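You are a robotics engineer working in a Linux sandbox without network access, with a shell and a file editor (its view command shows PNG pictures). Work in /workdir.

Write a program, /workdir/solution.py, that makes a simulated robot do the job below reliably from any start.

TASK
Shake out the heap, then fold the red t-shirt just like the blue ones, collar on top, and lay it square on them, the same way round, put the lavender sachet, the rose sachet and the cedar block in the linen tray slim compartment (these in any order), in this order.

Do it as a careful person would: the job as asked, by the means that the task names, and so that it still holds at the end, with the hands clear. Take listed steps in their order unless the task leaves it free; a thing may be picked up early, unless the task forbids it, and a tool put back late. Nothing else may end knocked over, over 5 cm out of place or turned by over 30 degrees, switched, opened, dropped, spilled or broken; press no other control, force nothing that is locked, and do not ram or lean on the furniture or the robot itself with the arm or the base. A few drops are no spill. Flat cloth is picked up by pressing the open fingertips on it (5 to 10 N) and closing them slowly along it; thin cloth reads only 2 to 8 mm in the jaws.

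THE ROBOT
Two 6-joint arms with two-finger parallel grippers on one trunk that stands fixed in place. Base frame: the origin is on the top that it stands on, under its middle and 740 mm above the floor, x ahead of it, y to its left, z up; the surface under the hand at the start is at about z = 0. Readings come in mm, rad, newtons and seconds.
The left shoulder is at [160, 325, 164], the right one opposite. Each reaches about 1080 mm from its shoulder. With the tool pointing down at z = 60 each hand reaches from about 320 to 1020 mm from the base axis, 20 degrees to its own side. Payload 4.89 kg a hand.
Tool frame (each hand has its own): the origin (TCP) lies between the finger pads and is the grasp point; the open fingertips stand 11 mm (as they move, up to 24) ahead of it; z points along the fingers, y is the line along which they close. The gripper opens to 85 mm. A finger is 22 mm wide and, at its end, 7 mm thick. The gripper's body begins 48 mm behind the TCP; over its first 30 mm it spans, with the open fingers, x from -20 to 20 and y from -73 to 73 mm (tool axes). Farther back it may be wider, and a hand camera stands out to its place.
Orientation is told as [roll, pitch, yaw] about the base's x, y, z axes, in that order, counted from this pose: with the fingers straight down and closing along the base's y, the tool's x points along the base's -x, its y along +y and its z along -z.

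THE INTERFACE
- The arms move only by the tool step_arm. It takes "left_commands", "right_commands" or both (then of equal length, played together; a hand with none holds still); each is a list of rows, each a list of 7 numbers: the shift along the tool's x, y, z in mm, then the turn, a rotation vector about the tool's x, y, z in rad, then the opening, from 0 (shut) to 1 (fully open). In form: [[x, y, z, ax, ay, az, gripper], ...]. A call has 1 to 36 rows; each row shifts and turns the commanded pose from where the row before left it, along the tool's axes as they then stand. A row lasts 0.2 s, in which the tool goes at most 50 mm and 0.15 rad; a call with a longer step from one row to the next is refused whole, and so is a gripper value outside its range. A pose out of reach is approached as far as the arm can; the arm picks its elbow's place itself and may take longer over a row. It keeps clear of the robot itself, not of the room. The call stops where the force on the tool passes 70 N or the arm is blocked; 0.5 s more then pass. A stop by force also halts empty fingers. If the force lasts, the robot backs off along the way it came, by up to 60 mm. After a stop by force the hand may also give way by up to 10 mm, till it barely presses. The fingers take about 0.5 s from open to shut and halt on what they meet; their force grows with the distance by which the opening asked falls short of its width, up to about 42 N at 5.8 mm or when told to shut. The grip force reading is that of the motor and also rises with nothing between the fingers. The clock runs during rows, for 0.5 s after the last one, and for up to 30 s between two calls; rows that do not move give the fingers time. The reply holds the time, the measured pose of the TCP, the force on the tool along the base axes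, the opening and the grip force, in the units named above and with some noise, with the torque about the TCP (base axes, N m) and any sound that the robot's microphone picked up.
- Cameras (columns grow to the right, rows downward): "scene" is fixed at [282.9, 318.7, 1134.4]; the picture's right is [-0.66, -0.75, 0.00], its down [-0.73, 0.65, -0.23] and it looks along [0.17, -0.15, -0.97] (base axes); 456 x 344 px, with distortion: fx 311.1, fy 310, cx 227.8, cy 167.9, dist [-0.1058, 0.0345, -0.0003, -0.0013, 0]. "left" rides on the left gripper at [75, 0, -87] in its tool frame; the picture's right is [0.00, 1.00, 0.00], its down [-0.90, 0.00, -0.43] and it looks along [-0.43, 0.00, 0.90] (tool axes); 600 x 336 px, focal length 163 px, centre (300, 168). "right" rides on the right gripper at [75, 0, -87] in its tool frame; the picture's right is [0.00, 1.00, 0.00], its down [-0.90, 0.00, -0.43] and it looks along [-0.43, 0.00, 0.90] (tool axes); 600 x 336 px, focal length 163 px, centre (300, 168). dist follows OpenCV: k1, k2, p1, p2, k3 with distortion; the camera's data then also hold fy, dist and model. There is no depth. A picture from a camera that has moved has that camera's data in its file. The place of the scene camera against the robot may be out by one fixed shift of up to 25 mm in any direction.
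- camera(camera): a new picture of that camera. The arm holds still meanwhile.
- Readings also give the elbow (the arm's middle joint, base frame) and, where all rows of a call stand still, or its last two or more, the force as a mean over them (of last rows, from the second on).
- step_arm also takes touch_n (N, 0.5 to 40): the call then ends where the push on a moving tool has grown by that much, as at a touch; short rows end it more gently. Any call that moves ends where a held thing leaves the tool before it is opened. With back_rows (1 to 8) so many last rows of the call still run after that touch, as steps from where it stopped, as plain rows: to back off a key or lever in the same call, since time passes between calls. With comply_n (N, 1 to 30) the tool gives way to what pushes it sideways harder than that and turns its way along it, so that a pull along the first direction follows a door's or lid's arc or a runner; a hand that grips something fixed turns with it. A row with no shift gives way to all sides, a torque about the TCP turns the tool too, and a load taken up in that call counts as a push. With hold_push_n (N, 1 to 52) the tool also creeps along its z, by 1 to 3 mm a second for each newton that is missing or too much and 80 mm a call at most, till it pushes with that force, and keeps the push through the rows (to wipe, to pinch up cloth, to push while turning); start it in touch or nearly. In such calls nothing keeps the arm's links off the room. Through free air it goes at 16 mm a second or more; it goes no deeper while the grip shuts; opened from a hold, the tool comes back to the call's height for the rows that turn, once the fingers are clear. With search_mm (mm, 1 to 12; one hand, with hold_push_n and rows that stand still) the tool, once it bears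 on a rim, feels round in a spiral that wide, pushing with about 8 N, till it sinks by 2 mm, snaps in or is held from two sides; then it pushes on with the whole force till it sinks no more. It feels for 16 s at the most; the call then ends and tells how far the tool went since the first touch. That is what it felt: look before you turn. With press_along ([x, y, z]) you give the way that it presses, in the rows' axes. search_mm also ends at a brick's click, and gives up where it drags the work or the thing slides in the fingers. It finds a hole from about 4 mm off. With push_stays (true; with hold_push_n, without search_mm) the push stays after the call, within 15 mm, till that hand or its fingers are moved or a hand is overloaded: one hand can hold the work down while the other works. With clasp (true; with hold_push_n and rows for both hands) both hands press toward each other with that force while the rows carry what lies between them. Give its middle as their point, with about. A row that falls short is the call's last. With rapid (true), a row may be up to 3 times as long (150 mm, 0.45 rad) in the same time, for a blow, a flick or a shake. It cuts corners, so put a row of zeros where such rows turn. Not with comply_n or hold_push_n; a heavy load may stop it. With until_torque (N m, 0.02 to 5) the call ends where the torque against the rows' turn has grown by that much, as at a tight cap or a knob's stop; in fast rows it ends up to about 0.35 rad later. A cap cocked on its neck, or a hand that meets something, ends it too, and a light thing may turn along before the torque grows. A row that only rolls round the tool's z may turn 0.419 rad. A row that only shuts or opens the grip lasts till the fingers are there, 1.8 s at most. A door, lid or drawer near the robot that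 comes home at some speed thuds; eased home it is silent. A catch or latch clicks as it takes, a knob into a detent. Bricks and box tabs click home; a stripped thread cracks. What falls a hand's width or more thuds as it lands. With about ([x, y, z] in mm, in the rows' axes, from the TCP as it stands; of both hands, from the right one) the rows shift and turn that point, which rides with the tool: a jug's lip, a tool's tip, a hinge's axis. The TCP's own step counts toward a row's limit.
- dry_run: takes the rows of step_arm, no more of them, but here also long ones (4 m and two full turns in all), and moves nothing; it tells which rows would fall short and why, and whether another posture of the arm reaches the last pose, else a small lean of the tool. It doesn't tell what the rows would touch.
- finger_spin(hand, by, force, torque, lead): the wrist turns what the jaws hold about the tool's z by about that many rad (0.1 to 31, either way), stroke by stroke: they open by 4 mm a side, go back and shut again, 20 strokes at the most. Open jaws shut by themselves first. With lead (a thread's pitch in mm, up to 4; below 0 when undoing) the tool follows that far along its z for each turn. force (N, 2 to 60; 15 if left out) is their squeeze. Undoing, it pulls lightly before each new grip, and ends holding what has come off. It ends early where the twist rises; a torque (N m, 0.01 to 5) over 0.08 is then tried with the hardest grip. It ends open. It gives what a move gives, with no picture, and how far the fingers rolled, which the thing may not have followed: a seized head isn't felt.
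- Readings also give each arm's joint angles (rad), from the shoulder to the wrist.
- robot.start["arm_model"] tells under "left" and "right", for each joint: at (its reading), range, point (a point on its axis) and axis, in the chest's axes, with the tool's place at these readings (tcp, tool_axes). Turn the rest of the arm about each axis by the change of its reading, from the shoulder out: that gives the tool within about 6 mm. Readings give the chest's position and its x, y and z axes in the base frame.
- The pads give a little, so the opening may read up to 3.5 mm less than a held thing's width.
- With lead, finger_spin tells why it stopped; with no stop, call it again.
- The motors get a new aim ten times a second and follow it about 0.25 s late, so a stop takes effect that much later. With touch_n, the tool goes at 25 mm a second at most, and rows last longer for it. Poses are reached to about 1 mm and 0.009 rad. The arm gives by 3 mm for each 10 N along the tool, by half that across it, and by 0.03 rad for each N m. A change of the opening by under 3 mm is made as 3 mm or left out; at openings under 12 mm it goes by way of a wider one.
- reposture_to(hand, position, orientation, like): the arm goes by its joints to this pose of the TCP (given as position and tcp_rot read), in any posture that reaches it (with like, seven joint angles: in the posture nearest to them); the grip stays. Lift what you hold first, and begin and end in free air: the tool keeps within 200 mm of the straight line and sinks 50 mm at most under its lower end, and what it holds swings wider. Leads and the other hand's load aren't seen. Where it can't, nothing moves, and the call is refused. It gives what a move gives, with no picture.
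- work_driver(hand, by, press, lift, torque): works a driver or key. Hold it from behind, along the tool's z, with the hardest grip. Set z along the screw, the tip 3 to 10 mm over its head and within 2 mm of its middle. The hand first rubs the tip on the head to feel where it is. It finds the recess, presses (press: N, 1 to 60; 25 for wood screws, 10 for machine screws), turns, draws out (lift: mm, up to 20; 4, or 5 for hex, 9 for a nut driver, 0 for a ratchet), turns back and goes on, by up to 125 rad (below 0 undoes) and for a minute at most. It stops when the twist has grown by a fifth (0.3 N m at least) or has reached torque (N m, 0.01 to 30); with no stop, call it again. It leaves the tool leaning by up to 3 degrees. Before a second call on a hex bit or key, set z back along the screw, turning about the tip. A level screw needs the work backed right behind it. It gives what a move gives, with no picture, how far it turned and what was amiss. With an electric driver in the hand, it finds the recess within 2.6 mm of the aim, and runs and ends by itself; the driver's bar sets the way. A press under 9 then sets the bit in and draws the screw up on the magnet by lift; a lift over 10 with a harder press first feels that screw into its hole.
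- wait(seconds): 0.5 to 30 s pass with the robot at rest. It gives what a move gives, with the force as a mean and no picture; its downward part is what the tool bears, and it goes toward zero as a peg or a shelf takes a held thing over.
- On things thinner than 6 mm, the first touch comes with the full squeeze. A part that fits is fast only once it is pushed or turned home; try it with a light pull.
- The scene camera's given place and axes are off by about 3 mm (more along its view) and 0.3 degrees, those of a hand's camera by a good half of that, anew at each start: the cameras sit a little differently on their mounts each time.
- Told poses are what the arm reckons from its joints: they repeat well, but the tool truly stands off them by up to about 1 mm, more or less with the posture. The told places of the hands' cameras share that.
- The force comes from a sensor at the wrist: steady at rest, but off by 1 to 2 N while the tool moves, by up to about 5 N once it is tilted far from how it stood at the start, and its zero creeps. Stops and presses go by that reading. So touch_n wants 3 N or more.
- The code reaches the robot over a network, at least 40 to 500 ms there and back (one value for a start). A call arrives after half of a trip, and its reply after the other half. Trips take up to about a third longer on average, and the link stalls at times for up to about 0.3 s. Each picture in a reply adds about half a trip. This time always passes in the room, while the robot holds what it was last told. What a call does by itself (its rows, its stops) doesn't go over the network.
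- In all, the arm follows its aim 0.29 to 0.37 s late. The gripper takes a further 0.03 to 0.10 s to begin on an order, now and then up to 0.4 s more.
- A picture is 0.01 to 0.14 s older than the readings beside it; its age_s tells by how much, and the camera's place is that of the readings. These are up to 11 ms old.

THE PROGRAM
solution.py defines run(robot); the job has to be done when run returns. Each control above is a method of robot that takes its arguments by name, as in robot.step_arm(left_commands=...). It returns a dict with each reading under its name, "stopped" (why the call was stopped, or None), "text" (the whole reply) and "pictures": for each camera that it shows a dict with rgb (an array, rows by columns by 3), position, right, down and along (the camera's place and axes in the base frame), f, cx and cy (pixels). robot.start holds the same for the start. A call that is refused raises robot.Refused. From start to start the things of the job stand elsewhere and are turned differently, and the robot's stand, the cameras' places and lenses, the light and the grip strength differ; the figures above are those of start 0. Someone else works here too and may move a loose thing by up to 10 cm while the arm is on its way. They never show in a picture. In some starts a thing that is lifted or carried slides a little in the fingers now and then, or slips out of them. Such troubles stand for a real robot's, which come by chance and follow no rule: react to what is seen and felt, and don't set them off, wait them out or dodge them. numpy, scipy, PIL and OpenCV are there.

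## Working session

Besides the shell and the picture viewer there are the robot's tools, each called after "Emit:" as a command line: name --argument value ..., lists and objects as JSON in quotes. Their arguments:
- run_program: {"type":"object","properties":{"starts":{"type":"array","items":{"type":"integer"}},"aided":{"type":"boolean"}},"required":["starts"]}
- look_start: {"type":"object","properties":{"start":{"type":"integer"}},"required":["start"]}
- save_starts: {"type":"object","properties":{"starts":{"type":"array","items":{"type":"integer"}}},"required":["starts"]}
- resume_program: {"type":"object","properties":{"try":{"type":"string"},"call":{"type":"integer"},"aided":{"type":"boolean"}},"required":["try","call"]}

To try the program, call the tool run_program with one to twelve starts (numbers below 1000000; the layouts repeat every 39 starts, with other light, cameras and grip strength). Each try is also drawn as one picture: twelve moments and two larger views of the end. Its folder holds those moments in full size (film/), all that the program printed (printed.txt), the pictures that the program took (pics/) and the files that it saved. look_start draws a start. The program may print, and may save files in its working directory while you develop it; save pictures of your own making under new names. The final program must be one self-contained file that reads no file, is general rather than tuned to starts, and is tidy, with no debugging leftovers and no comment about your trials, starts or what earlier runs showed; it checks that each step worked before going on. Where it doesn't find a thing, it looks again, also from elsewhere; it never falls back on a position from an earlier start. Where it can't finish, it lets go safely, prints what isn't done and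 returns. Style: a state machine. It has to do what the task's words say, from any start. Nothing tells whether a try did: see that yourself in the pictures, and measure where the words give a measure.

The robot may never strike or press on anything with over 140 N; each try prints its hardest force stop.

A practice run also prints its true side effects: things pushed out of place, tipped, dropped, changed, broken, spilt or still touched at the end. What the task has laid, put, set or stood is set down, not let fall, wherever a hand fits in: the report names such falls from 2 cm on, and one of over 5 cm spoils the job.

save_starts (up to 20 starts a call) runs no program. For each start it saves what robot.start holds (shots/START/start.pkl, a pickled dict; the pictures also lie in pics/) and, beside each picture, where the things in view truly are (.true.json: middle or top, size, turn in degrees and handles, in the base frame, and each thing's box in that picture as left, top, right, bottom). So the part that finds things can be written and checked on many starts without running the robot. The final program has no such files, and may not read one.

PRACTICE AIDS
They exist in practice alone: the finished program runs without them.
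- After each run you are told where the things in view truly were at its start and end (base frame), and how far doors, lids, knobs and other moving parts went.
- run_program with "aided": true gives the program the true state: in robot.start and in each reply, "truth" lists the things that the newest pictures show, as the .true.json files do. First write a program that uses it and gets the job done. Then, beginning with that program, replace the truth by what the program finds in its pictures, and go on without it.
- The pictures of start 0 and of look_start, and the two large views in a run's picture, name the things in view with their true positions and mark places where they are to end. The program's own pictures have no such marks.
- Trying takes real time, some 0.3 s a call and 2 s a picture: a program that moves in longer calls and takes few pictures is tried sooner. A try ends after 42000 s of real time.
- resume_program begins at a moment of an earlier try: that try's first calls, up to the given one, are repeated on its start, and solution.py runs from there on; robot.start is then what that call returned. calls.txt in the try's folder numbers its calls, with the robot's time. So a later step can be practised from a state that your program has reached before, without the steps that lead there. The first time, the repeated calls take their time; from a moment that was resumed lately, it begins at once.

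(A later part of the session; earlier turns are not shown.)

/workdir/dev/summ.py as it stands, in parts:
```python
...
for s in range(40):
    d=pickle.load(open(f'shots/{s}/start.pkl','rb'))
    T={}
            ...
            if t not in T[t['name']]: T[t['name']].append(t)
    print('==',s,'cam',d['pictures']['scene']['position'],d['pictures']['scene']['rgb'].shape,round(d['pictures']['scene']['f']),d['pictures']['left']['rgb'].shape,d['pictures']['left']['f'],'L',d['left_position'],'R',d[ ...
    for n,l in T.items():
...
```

View /workdir/dev/sheet0.png

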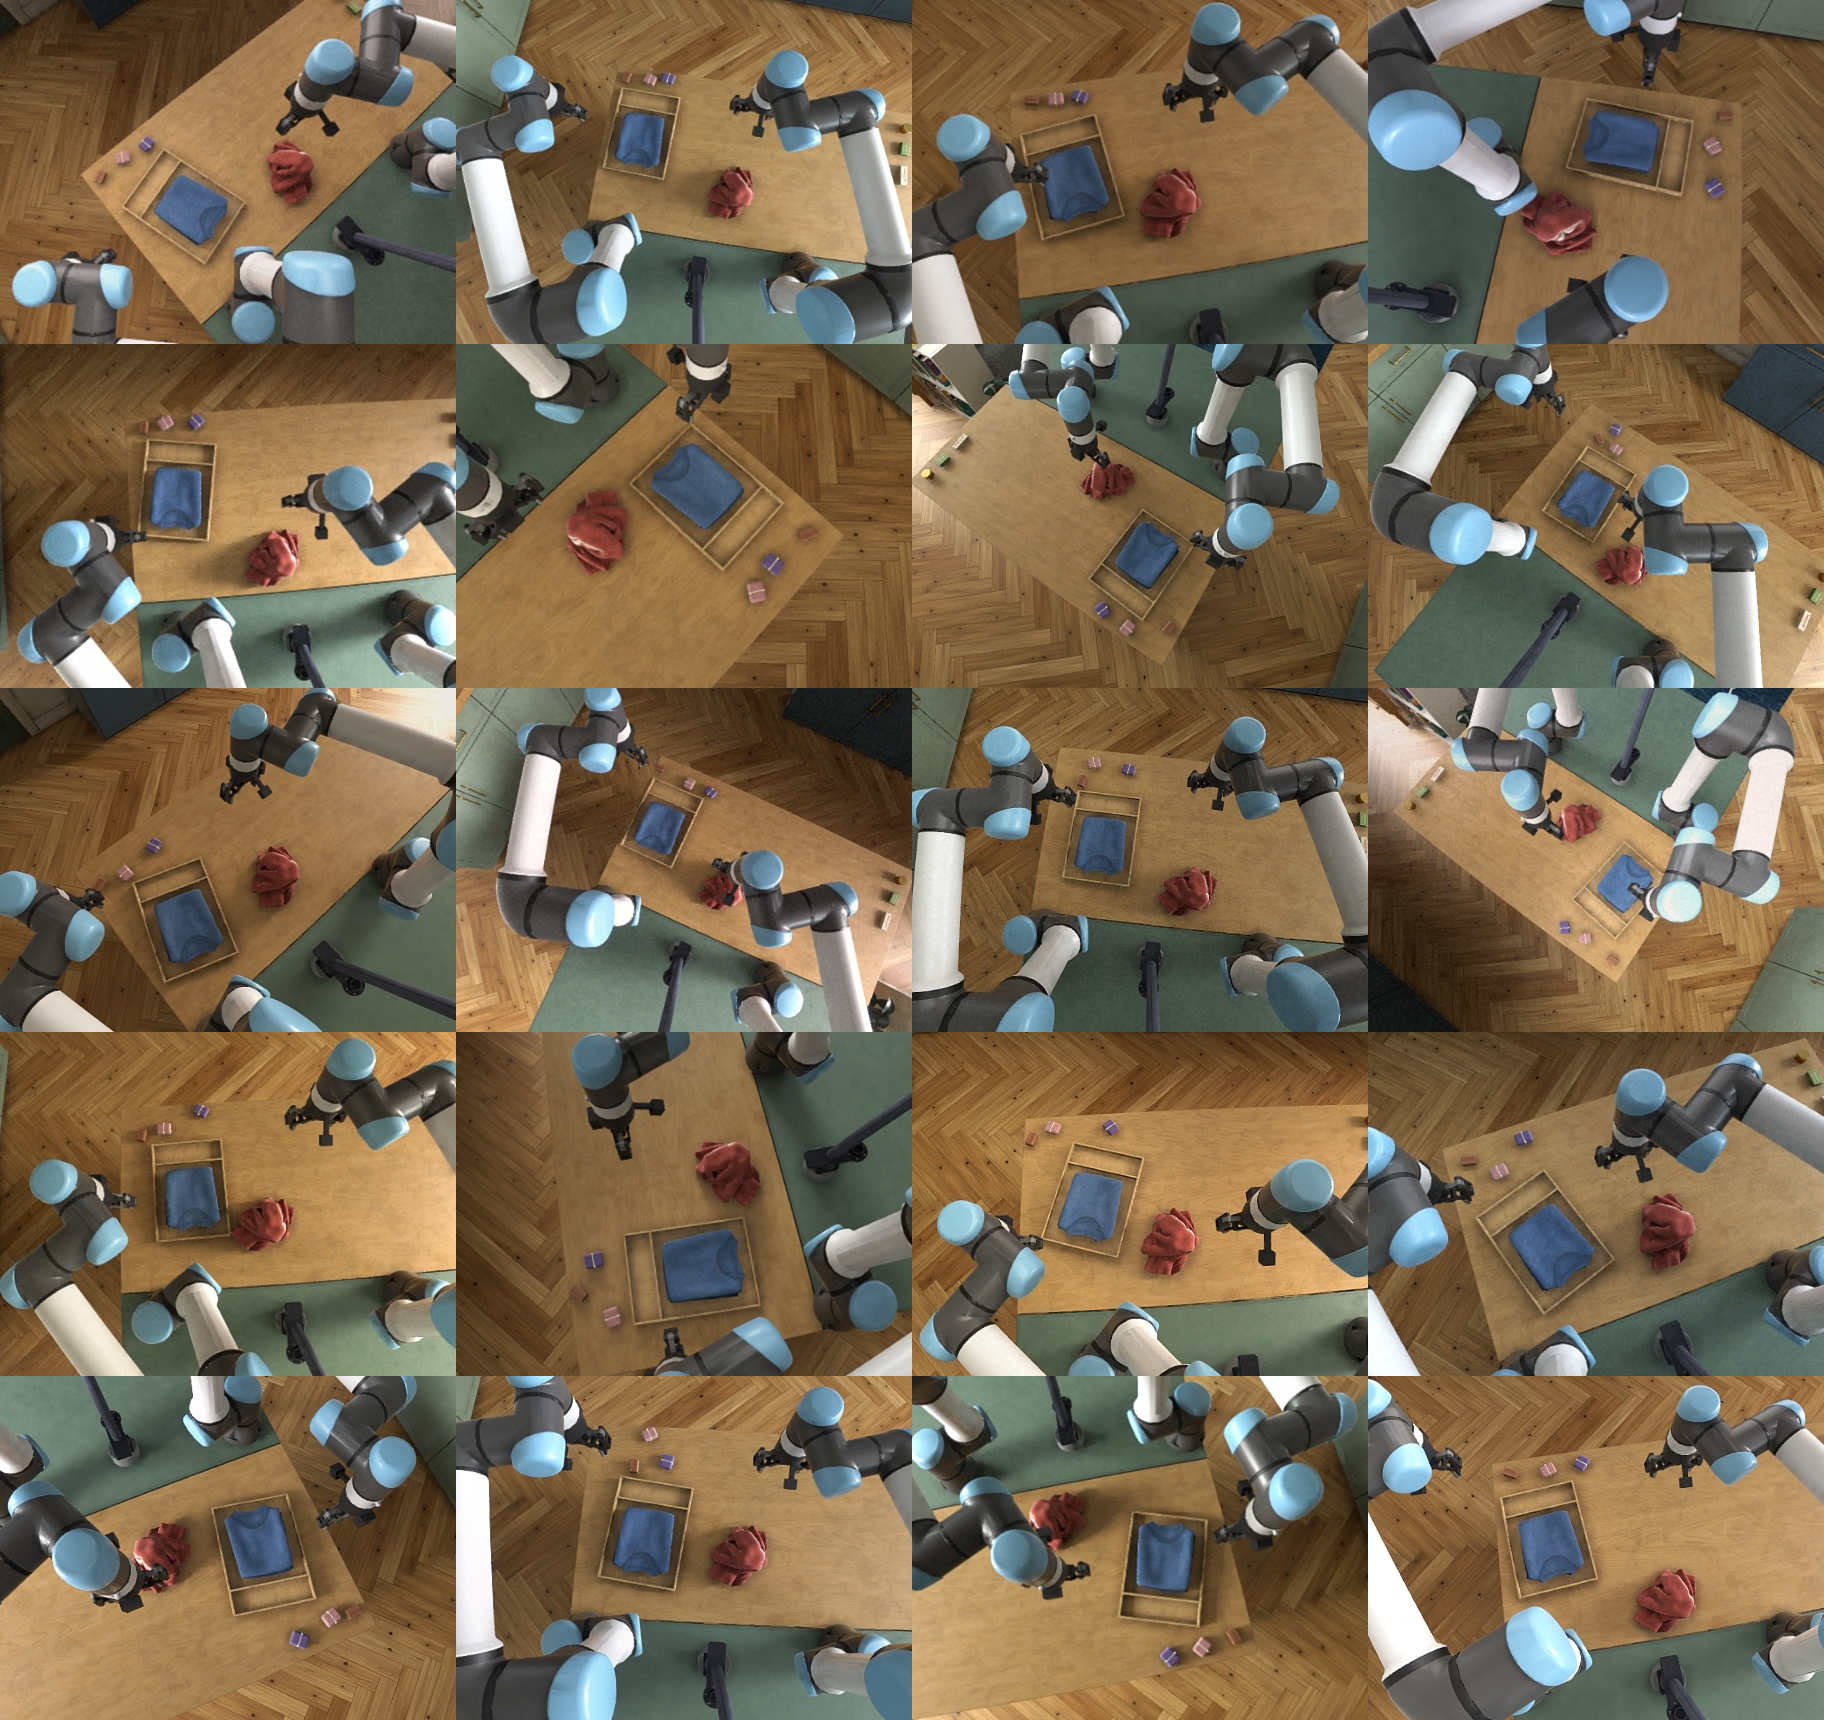

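View /workdir/dev/sheet1.png

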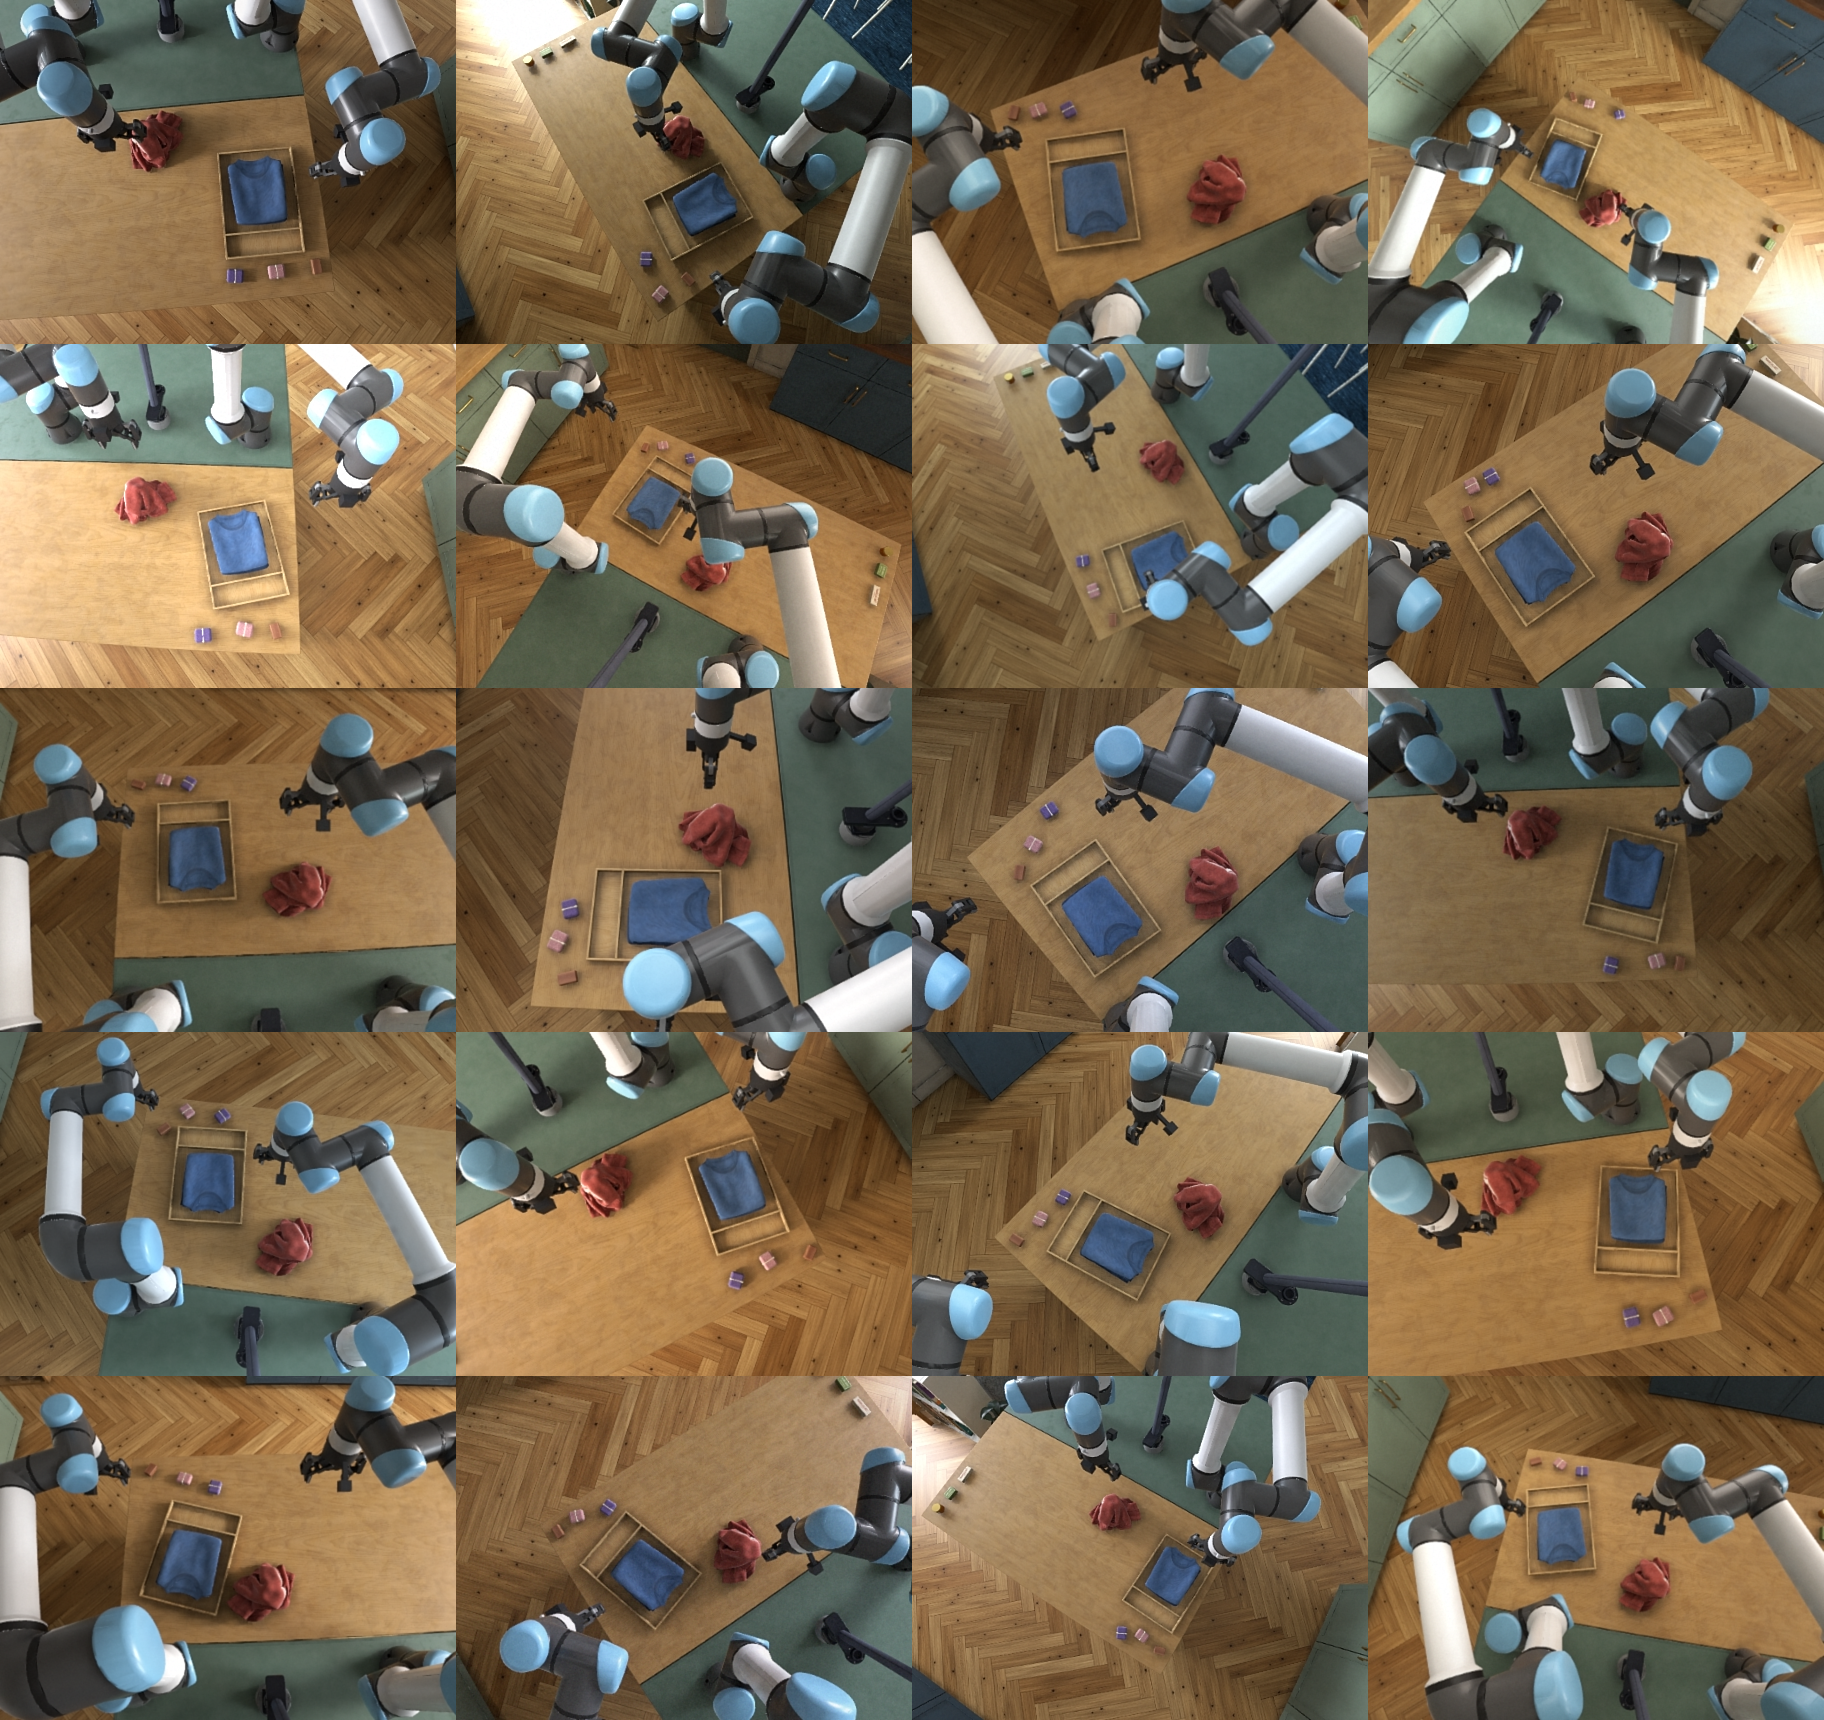

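```bash
cd /workdir; cat > dev/s2.py <<'E'
import pickle,json,numpy as np,cv2
for s in range(39):
    t=[t for t in json.load(open(f'shots/{s}/pics/000_scene.true.json'))['things'] if t['name']=='red t-shirt'][0]
    c=np.array(t['centre']);n=np.array(t['neck'])-c
    a=np.arctan2(n[1],n[0]);R=np.array([[np.cos(a),np.sin(a)],[-np.sin(a),np.cos(a)]])
    print(s,round(np.degrees(a)),np.round(np.linalg.norm(n[:2])),[(np.round(R@(np.array(p)-c)[:2]).astype(int).tolist()) for p in t['own_corners']])
E
python3 dev/s2.py
cat > dev/geo.py <<'E'
import numpy as np,cv2
def project(pic,P):
    P=np.asarray(P,float);d=P-np.asarray(pic['position'])
    z=d@np.asarray(pic['along']);x=d@np.asarray(pic['right'])/z;y=d@np.asarray(pic['down'])/z
    if 'dist' in pic:
        k1,k2,p1,p2,k3=pic['dist'];r2=x*x+y*y;k=1+r2*(k1+r2*(k2+r2*k3))
        x,y=x*k+2*p1*x*y+p2*(r2+2*x*x),y*k+p1*(r2+2*y*y)+2*p2*x*y
    return np.stack([pic['f']*x+pic['cx'],pic.get('fy',pic['f'])*y+pic['cy']],-1),z
def top(pic,x0=0,x1=1100,y0=-1200,y1=900,res=2,z=0):
    xs=np.arange(x1,x0,-res);ys=np.arange(y1,y0,-res)
    X,Y=np.meshgrid(xs,ys,indexing='ij')
    uv,d=project(pic,np.stack([X,Y,np.full_like(X,z)],-1))
    uv[d<1]=-100
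    return cv2.remap(pic['rgb'],uv[...,0].astype('f4')-.5,uv[...,1].astype('f4')-.5,cv2.INTER_CUBIC)
E
cat > dev/s3.py <<'E'
import pickle,json,numpy as np,cv2,sys
sys.path.insert(0,'dev');from geo import *
ims=[]
for s in [0,3,6,7,14,20,23,25,37,38]:
    d=pickle.load(open(f'shots/{s}/start.pkl','rb'))
    im=top(d['pictures']['scene'],res=2.5).copy()
    for x in range(0,1100,200): cv2.line(im,(0,int((1100-x)/2.5)),(im.shape[1],int((1100-x)/2.5)),(255,255,0) if x else (255,0,0),1)
    for y in range(-1200,900,200): cv2.line(im,(int((900-y)/2.5),0),(int((900-y)/2.5),im.shape[0]),(255,255,0) if y else (255,0,0),1)
    cv2.putText(im,str(s),(5,20),0,.7,(255,255,255),2)
    ims.append(im)
cv2.imwrite('dev/v.png',np.vstack([np.hstack(ims[i:i+2]) for i in range(0,10,2)])[...,::-1])
E
python3 dev/s3.py
```

```text
0 -179 87.0 [[-75, -25], [-7, 1], [74, -83], [-74, 60]]
1 -173 87.0 [[-75, -26], [-7, 1], [74, -82], [-73, 60]]
2 177 87.0 [[-75, -25], [-7, 2], [74, -83], [-74, 60]]
3 -171 87.0 [[-76, -26], [-8, 1], [74, -82], [-74, 60]]
4 167 86.0 [[-76, -24], [-8, 2], [73, -82], [-73, 60]]
5 164 87.0 [[-75, -25], [-8, 2], [73, -82], [-73, 60]]
6 170 87.0 [[-75, -25], [-7, 1], [73, -83], [-73, 59]]
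7 169 88.0 [[-74, -26], [-7, 2], [74, -82], [-73, 59]]
8 161 87.0 [[-76, -26], [-8, 2], [74, -83], [-74, 59]]
9 176 87.0 [[-75, -25], [-7, 2], [74, -83], [-73, 60]]
10 156 88.0 [[-75, -25], [-7, 1], [75, -83], [-73, 59]]
11 -171 87.0 [[-76, -26], [-8, 1], [74, -82], [-74, 60]]
12 153 87.0 [[-76, -26], [-7, 1], [74, -83], [-73, 59]]
13 153 86.0 [[-76, -24], [-8, 2], [72, -83], [-73, 60]]
14 -176 86.0 [[-76, -26], [-8, 2], [73, -82], [-74, 59]]
15 -171 87.0 [[-75, -25], [-8, 1], [74, -83], [-73, 60]]
16 169 87.0 [[-74, -26], [-7, 1], [74, -83], [-73, 59]]
17 173 87.0 [[-75, -26], [-8, 1], [74, -82], [-74, 59]]
18 164 87.0 [[-75, -25], [-7, 2], [74, -83], [-72, 60]]
19 158 87.0 [[-75, -25], [-7, 2], [74, -83], [-73, 59]]
20 177 87.0 [[-75, -25], [-7, 2], [74, -83], [-74, 60]]
21 152 86.0 [[-75, -25], [-8, 2], [73, -82], [-73, 60]]
22 165 87.0 [[-75, -25], [-8, 2], [73, -83], [-73, 61]]
23 -176 86.0 [[-76, -25], [-8, 2], [73, -82], [-73, 60]]
24 149 87.0 [[-75, -24], [-7, 2], [74, -82], [-72, 60]]
25 -178 87.0 [[-75, -25], [-7, 1], [74, -83], [-73, 60]]
26 140 86.0 [[-75, -25], [-8, 1], [73, -83], [-73, 60]]
27 157 87.0 [[-75, -25], [-7, 1], [73, -83], [-72, 60]]
28 147 87.0 [[-76, -25], [-8, 1], [73, -82], [-73, 60]]
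29 179 86.0 [[-75, -26], [-8, 2], [74, -82], [-73, 59]]
30 167 86.0 [[-75, -24], [-8, 2], [73, -82], [-73, 61]]
31 165 87.0 [[-75, -24], [-8, 2], [72, -83], [-73, 61]]
32 175 87.0 [[-75, -25], [-7, 1], [74, -83], [-73, 60]]
33 170 87.0 [[-75, -26], [-7, 1], [74, -82], [-73, 59]]
34 -175 87.0 [[-75, -26], [-7, 2], [75, -82], [-73, 59]]
35 165 87.0 [[-75, -25], [-8, 2], [73, -82], [-74, 60]]
36 156 87.0 [[-75, -25], [-7, 1], [74, -82], [-73, 60]]
37 172 87.0 [[-75, -26], [-7, 1], [74, -83], [-74, 59]]
38 160 86.0 [[-76, -26], [-8, 1], [74, -82], [-74, 59]]
```

View /workdir/dev/v.png

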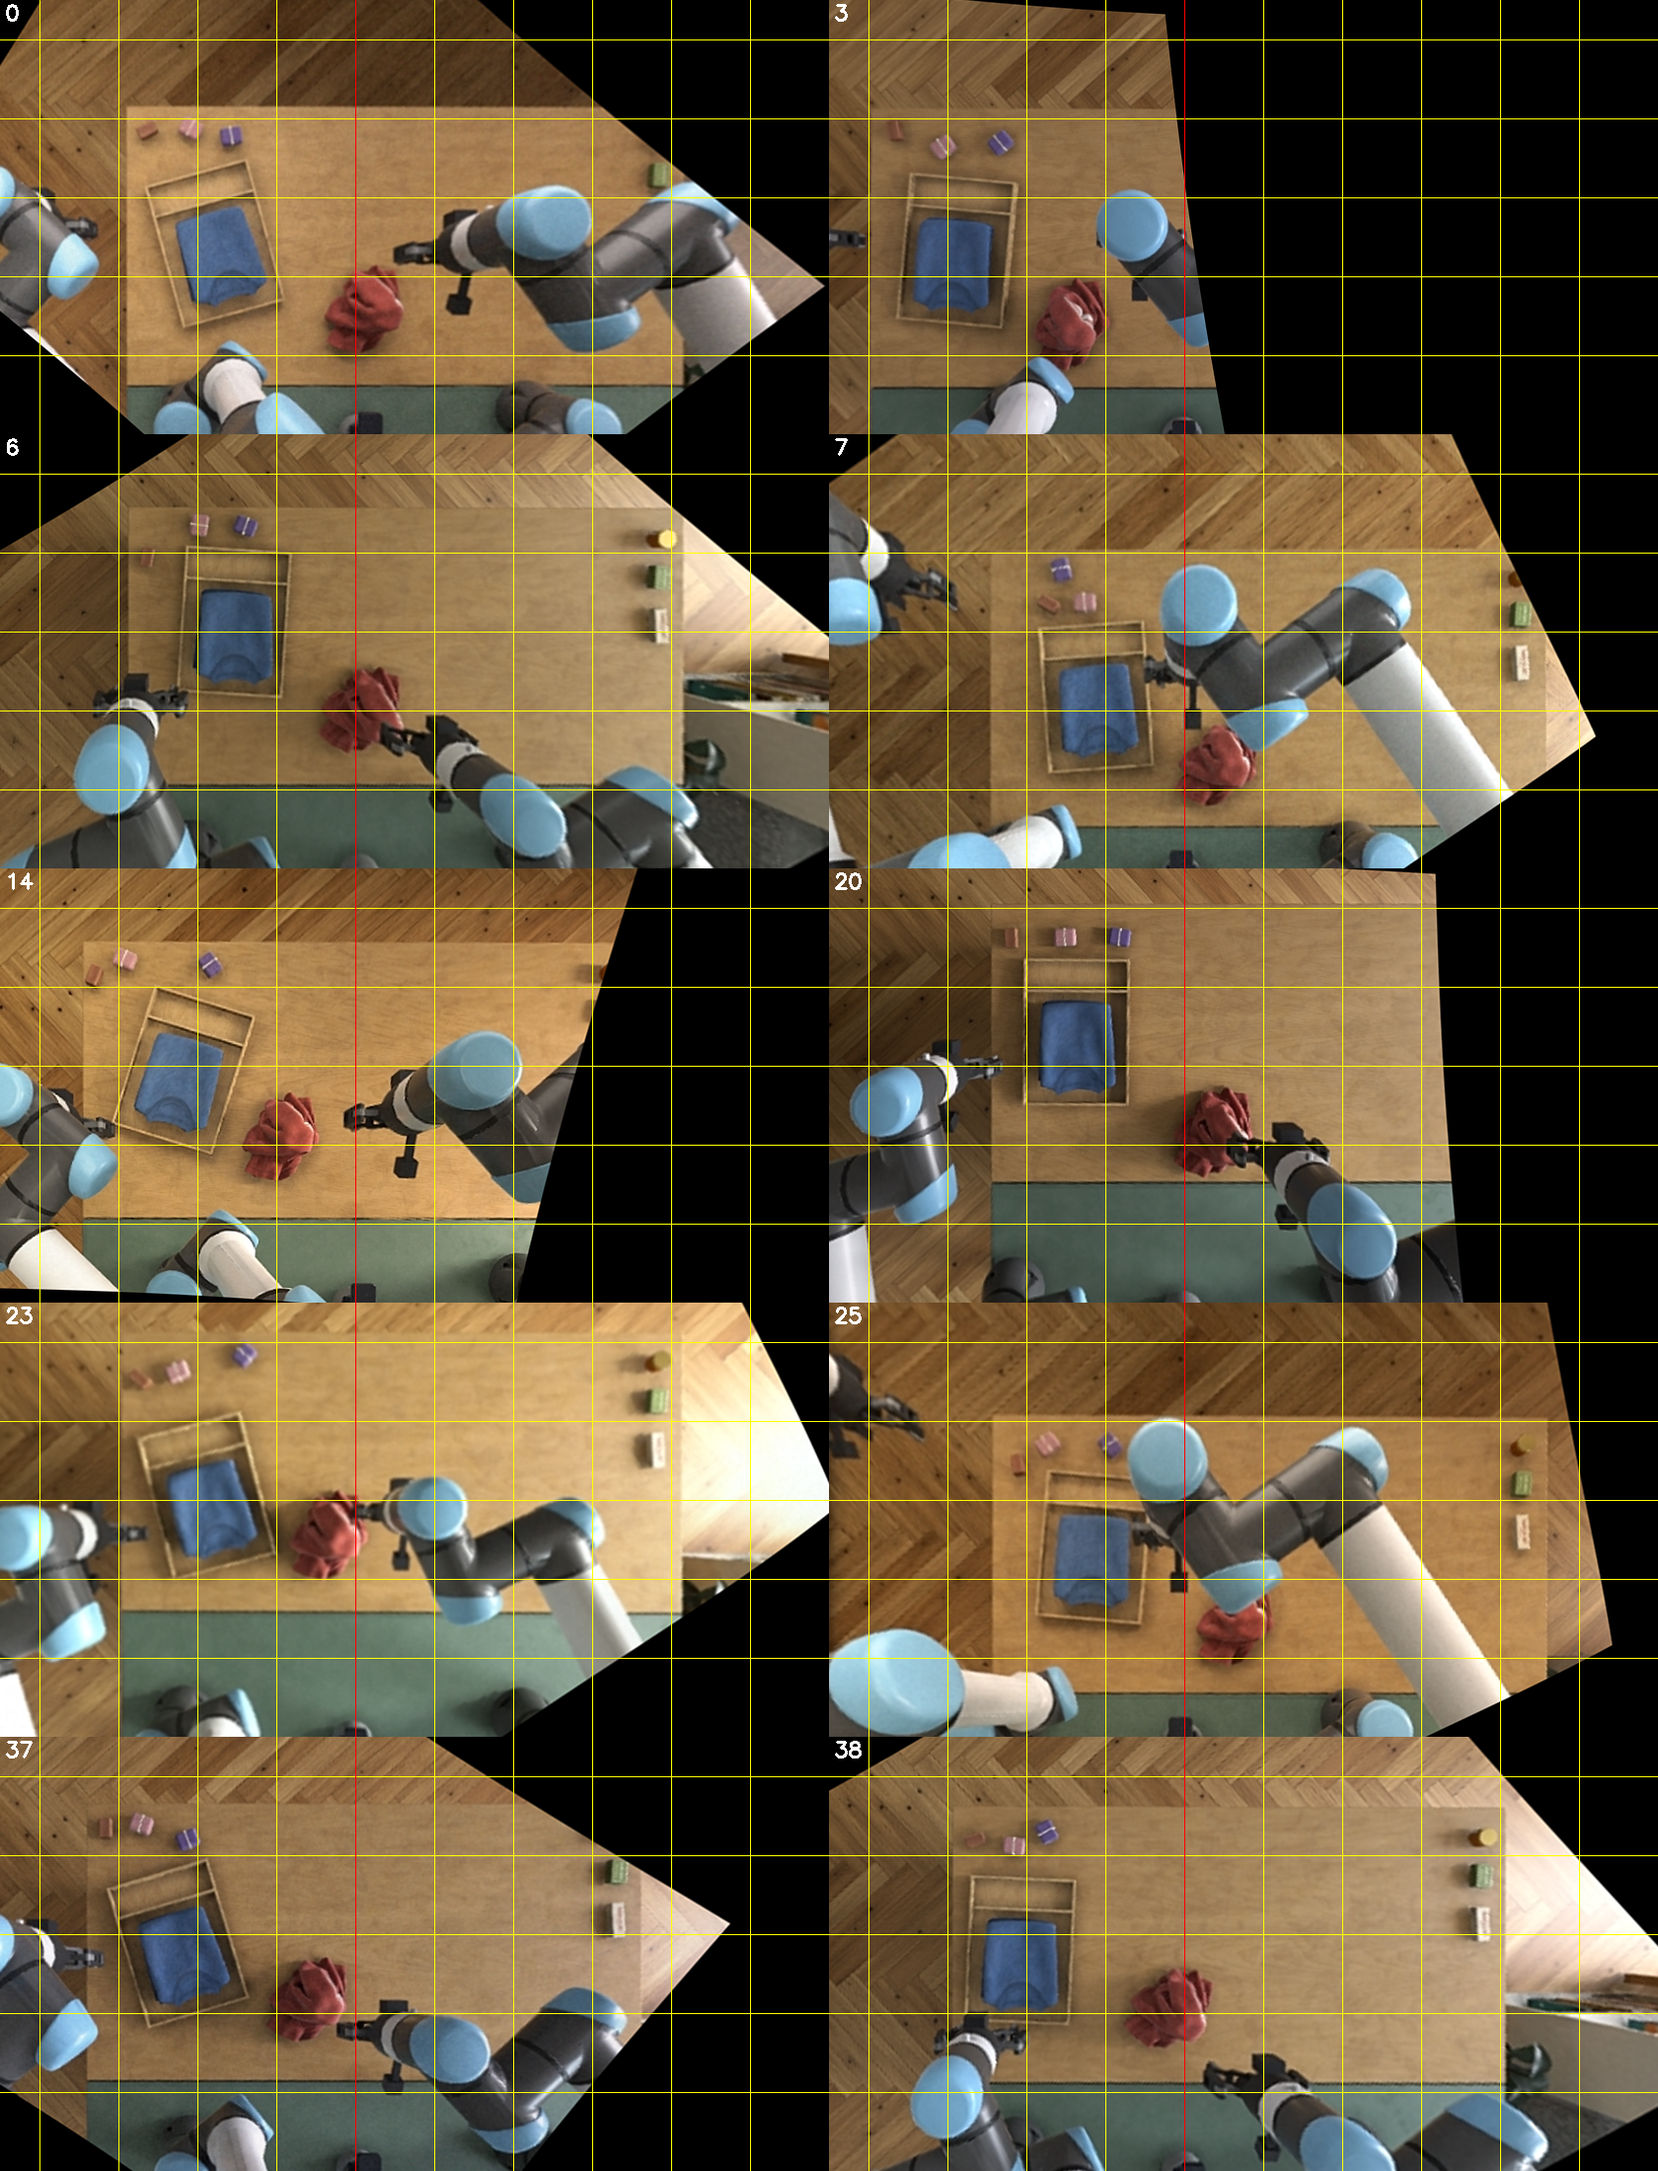

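```bash
cd /workdir; cat > dev/lib.py <<'E'
import numpy as np, cv2, pickle, time, os
from scipy.spatial.transform import Rotation as Rot
DOWN=np.diag([-1.,1.,-1.])
def rot_of(rpy): return Rot.from_euler('xyz',rpy).as_matrix()@DOWN
def ori(yaw=0,pitch=0,roll=0): return rot_of([roll,pitch,yaw])
H=('left','right')
class Bot:
    def __init__(s,robot):
        s.r=robot; s.last=robot.start; s.n=0
        s.grip={h:float(np.clip(robot.start[h+'_grip_width']/85,0,1)) if robot.start[h+'_grip_width']>12 else 0. for h in H}
    def pos(s,h): return np.array(s.last[h+'_position'],float)
    def rot(s,h): return rot_of(s.last[h+'_tcp_rot'])
    def force(s,h): return np.array(s.last[h+'_force'],float)
    def width(s,h): return s.last[h+'_grip_width']
    def rows(s,h,poses):
        p,R=s.pos(h),s.rot(h); out=[]
        for q,Q,g in poses:
            out.append([*map(float,R.T@(q-p)),*map(float,Rot.from_matrix(R.T@Q).as_rotvec()),float(g)])
            p,R=q,Q
        return out
    def play(s,paths,**kw):
        n=max(len(v) for v in paths.values())
        for i in range(0,n,36):
            a={}
            for h,v in paths.items():
                v=v+[v[-1]]*(n-len(v))
                a[h+'_commands']=s.rows(h,v[i:i+36]); s.grip[h]=v[min(i+35,n-1)][2]
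            s.last=s.r.step_arm(**a,**kw)
            if s.last['stopped']: print('STOP',s.last['stopped']); break
        return s.last
    def path(s,ways,step=45,turn=.135,gstep=1):
        """ways: list of {hand:(pos,rot,grip[,step])}"""
        hs=[h for h in H if any(h in w for w in ways)]
        cur={h:(s.pos(h),s.rot(h),s.grip[h]) for h in hs}; out={h:[] for h in hs}
        for w in ways:
            n=w.get('n',1); tg={}; st=w.get('step',step)
            for h in hs:
                t=list(w.get(h,()))+[None]*3
                p,R,g=cur[h]
                q=p if t[0] is None else np.array(t[0],float); Q=R if t[1] is None else t[1]; G=g if t[2] is None else t[2]
                rv=Rot.from_matrix(R.T@Q).as_rotvec(); tg[h]=(q,Q,G,rv)
                n=max(n,int(np.ceil(np.linalg.norm(q-p)/st)),int(np.ceil(np.linalg.norm(rv)/turn)))
            for h in hs:
                p,R,g=cur[h]; q,Q,G,rv=tg[h]
                for k in range(1,n+1):
                    f=k/n; out[h].append((p+(q-p)*f,R@Rot.from_rotvec(rv*f).as_matrix(),g+(G-g)*f))
                cur[h]=(q,Q,G)
        return out
    def go(s,*ways,step=45,turn=.135,**kw): return s.play(s.path(ways,step,turn),**kw)
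    def cam(s,c,name=None):
        r=s.r.camera(camera=c); p=r['pictures'][c]
        if name:
            pickle.dump({'pic':p,'truth':r.get('truth'),'state':{k:v for k,v in s.last.items() if k not in('pictures','text')}},open(f'{name}_{c}.pkl','wb'))
        s.truth=r.get('truth')
        return p
    def show(s,tag=''):
        print(tag,'t=%.1f'%s.last['time'],*[f"{h[0]}: {np.round(s.pos(h)).tolist()} F{s.last[h+'_force']} w{s.width(h)} gf{s.last[h+'_grasp_force']}" for h in H],s.last['stopped'])
def thing(truth,name):
    if isinstance(truth,dict): truth=truth['things']
    return [t for t in truth if t['name']==name][0]
E
cat > dev/mk.sh <<'E'
#!/bin/bash
cat /workdir/dev/lib.py /workdir/dev/geo.py "$@" > /workdir/solution.py
E
chmod +x dev/mk.sh
cat > dev/e1.py <<'E'
def run(robot):
    print(os.getcwd(), [k for k in robot.start], dir(robot))
    b=Bot(robot); T=robot.start['truth']; print(T)
    c=np.array(thing(T,'red t-shirt')['centre']); p=np.array(thing(T,'folded blue t-shirt')['centre'])
    t0=time.time()
    r=b.go({'right':(c*[1,1,0]+[40,0,160],ori(0,0.44)),'left':(p*[1,1,0]+[40,0,130],ori(0,0.44))}); print(r['text'], r['pictures'].keys(), r.keys(), time.time()-t0); b.show()
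    for h in H: b.cam(h,'a')
    print(time.time()-t0)
    b.go({'right':(c*[1,1,0]+[40,-200,160],ori(0,0.)),'left':(p*[1,1,0]+[0,0,90],ori(0,0.))}); b.show()
    for h in H: b.cam(h,'b')
    b.go({'right':(c*[1,1,0]+[0,-110,60],ori(np.pi/2,0.)),'left':(p*[1,1,0]+[0,-150,50],ori(np.pi/2,0.))}) if 0 else None
    b.go({'right':([500,-300,30],ori(0,0))}); b.show()
    r=b.go({'right':([500,-300,0],)},touch_n=4); b.show(); print(r['text'])
    r=b.go({'right':([500,-300,40],None,0)}); b.show()
    r=b.go({'right':([500,-300,0],)},touch_n=4); b.show()
    r=b.go({'right':([500,-300,40],None,0.4)}); b.show()
    r=b.go({'right':([500,-300,0],)},touch_n=4); b.show()
    r=b.go({'right':([500,-300,100],None,0.4)}); b.show()
    print(robot.dry_run(right_commands=[[0,0,-600,0,0,0,1]]))
    print(time.time()-t0)
E
dev/mk.sh dev/e1.py
```

```text
(no output)
```

Emit:
run_program --starts '[0]' --aided true

```text
start 0: the program ran to its end; ended at 20 s after 14 calls; force stops 0; side effects: none; picture: runs/004_start0/film.png
truly, at the start (base frame, mm): red t-shirt middle [312.0, -18.0, 32.0], its own corners (two of the hem, then the upper outer ends) [[386.0, 9.0, 1.0], [319.0, -19.0, 1.0], [236.0, 63.0, 1.0], [387.0, -76.0, 1.0]], the middle of its top edge [225.0, -20.0, 5.0], 21% lying open; lavender sachet middle [741.0, 318.0, 10.0], turned 99.0 degrees; linen tray slim compartment top [608.0, 394.0, 6.0], turned 105.0 degrees; rose sachet middle [759.0, 418.0, 10.0], turned 63.0 degrees; cedar block middle [755.0, 525.0, 10.0], turned 117.0 degrees; folded blue t-shirt middle [437.0, 342.0, 37.0], turned 106.0 degrees; folded blue t-shirt middle [435.0, 346.0, 16.0], turned 104.0 degrees; linen tray middle [474.0, 358.0, 11.0], turned 105.0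 degrees
truly, at the end (base frame, mm): red t-shirt middle [312.0, -18.0, 32.0], its own corners (two of the hem, then the upper outer ends) [[386.0, 9.0, 1.0], [319.0, -19.0, 1.0], [236.0, 63.0, 1.0], [387.0, -76.0, 1.0]], the middle of its top edge [225.0, -20.0, 5.0], 21% lying open; lavender sachet middle [741.0, 318.0, 10.0], turned 99.0 degrees; linen tray slim compartment top [608.0, 394.0, 6.0], turned 105.0 degrees; rose sachet middle [759.0, 418.0, 10.0], turned 63.0 degrees; cedar block middle [755.0, 525.0, 10.0], turned 117.0 degrees; folded blue t-shirt middle [437.0, 342.0, 37.0], turned 106.0 degrees; folded blue t-shirt middle [435.0, 346.0, 16.0], turned 104.0 degrees; linen tray middle [474.0, 358.0, 11.0], turned 105.0 degrees
, 90.0] F[-0.1, -0.1, 0.2] w85.2 gf0.0 r: [500.0, -300.0, 40.0] F[0.3, 0.6, 0.4] w34.1 gf0.0 None
STOP stopped in row 1 (right hand): the force on the tool changed by as much as was asked; the commanded pose now lies on the row's line, as far along as the tool got
 t=17.8 l: [437.0, 342.0, 90.0] F[-0.2, 0.1, 0.3] w85.2 gf0.1 r: [500.0, -300.0, 23.0] F[0.5, 0.4, 1.2] w34.1 gf0.1 stopped in row 1 (right hand): the force on the tool changed by as much as was asked; the commanded pose now lies on the row's line, as far along as the tool got
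 t=19.1 l: [437.0, 342.0, 90.0] F[-0.1, -0.2, 0.1] w85.2 gf0.0 r: [500.0, -300.0, 100.0] F[0.0, -0.1, -0.3] w34.1 gf0.1 None
{'stopped': None, 'text': 'right hand would fall short: row 1 (row 1: joint 3 at its end (1 is at the shoulder); short by 32.0 mm and 0.0 rad; no clear posture reaches the last pose from here; it does with the tool turned by [0.367, -0.367, 0.0] rad about the base axes)', 'right hand would fall short': 'row 1 (row 1: joint 3 at its end (1 is at the shoulder); short by 32.0 mm and 0.0 rad; no clear posture reaches the last pose from here; it does with the tool turned by [0.367, -0.367, 0.0] rad about the base axes)', 'truth': [{'name': 'red t-shirt', 'centre': [312.0, -18.0, 32.0], 'corners': [[204.0, -4.0, 2.0], [408.0, -93.0, 3.0], [423.0, -37.0, 4.0], [232.0, 82.0, 8.0]], 'top_z': 111.0, 'own_corners': [[386.0, 9.0, 1.0], [319.0, -19.0, 1.0], [236.0, 63.0, 1.0], [387.0, -76.0, 1.0]], 'lies_open': 0.21, 'neck': [225.0, -20.0, 5.0]}, {'name': 'lavender sachet', 'centre': [741.0, 318.0, 10.0], 'size': [54.0, 44.0, 19.0], 'yaw': 99.0, 'tilt': 0, 'foot_top_z': [0.0, 19.0]}, {'name': 'linen tray slim compartment', 'top': [608.0, 394.0, 6.0], 'size': [240.0, 66.0], 'yaw': 105.0}, {'name': 'rose sachet', 'centre': [759.0, 418.0, 10.0], 'size': [54.0, 44.0, 19.0], 'yaw': 63.0, 'tilt': 0, 'foot_top_z': [0.0, 19.0]}, {'name': 'cedar block', 'centre': [755.0, 525.0, 10.0], 'size': [48.0, 30.0, 20.0], 'yaw': 117.0, 'tilt': 0, 'foot_top_z': [0.0, 20.0]}, {'name': 'folded blue t-shirt', 'centre': [437.0, 342.0, 37.0], 'size': [189.0, 229.0, 21.0], 'yaw': 106.0, 'tilt': 0, 'foot_top_z': [27.0, 48.0]}, {'name': 'folded blue t-shirt', 'centre': [435.0, 346.0, 16.0], 'size': [189.0, 229.0, 21.0], 'yaw': 104.0, 'tilt': 0, 'foot_top_z': [4.0, 28.0]}, {'name': 'linen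 tray', 'centre': [474.0, 358.0, 11.0], 'size': [260.0, 360.0, 22.0], 'yaw': 105.0, 'tilt': 0, 'foot_top_z': [0.0, 22.0]}], 'pictures': {}}
87.4781801700592
```

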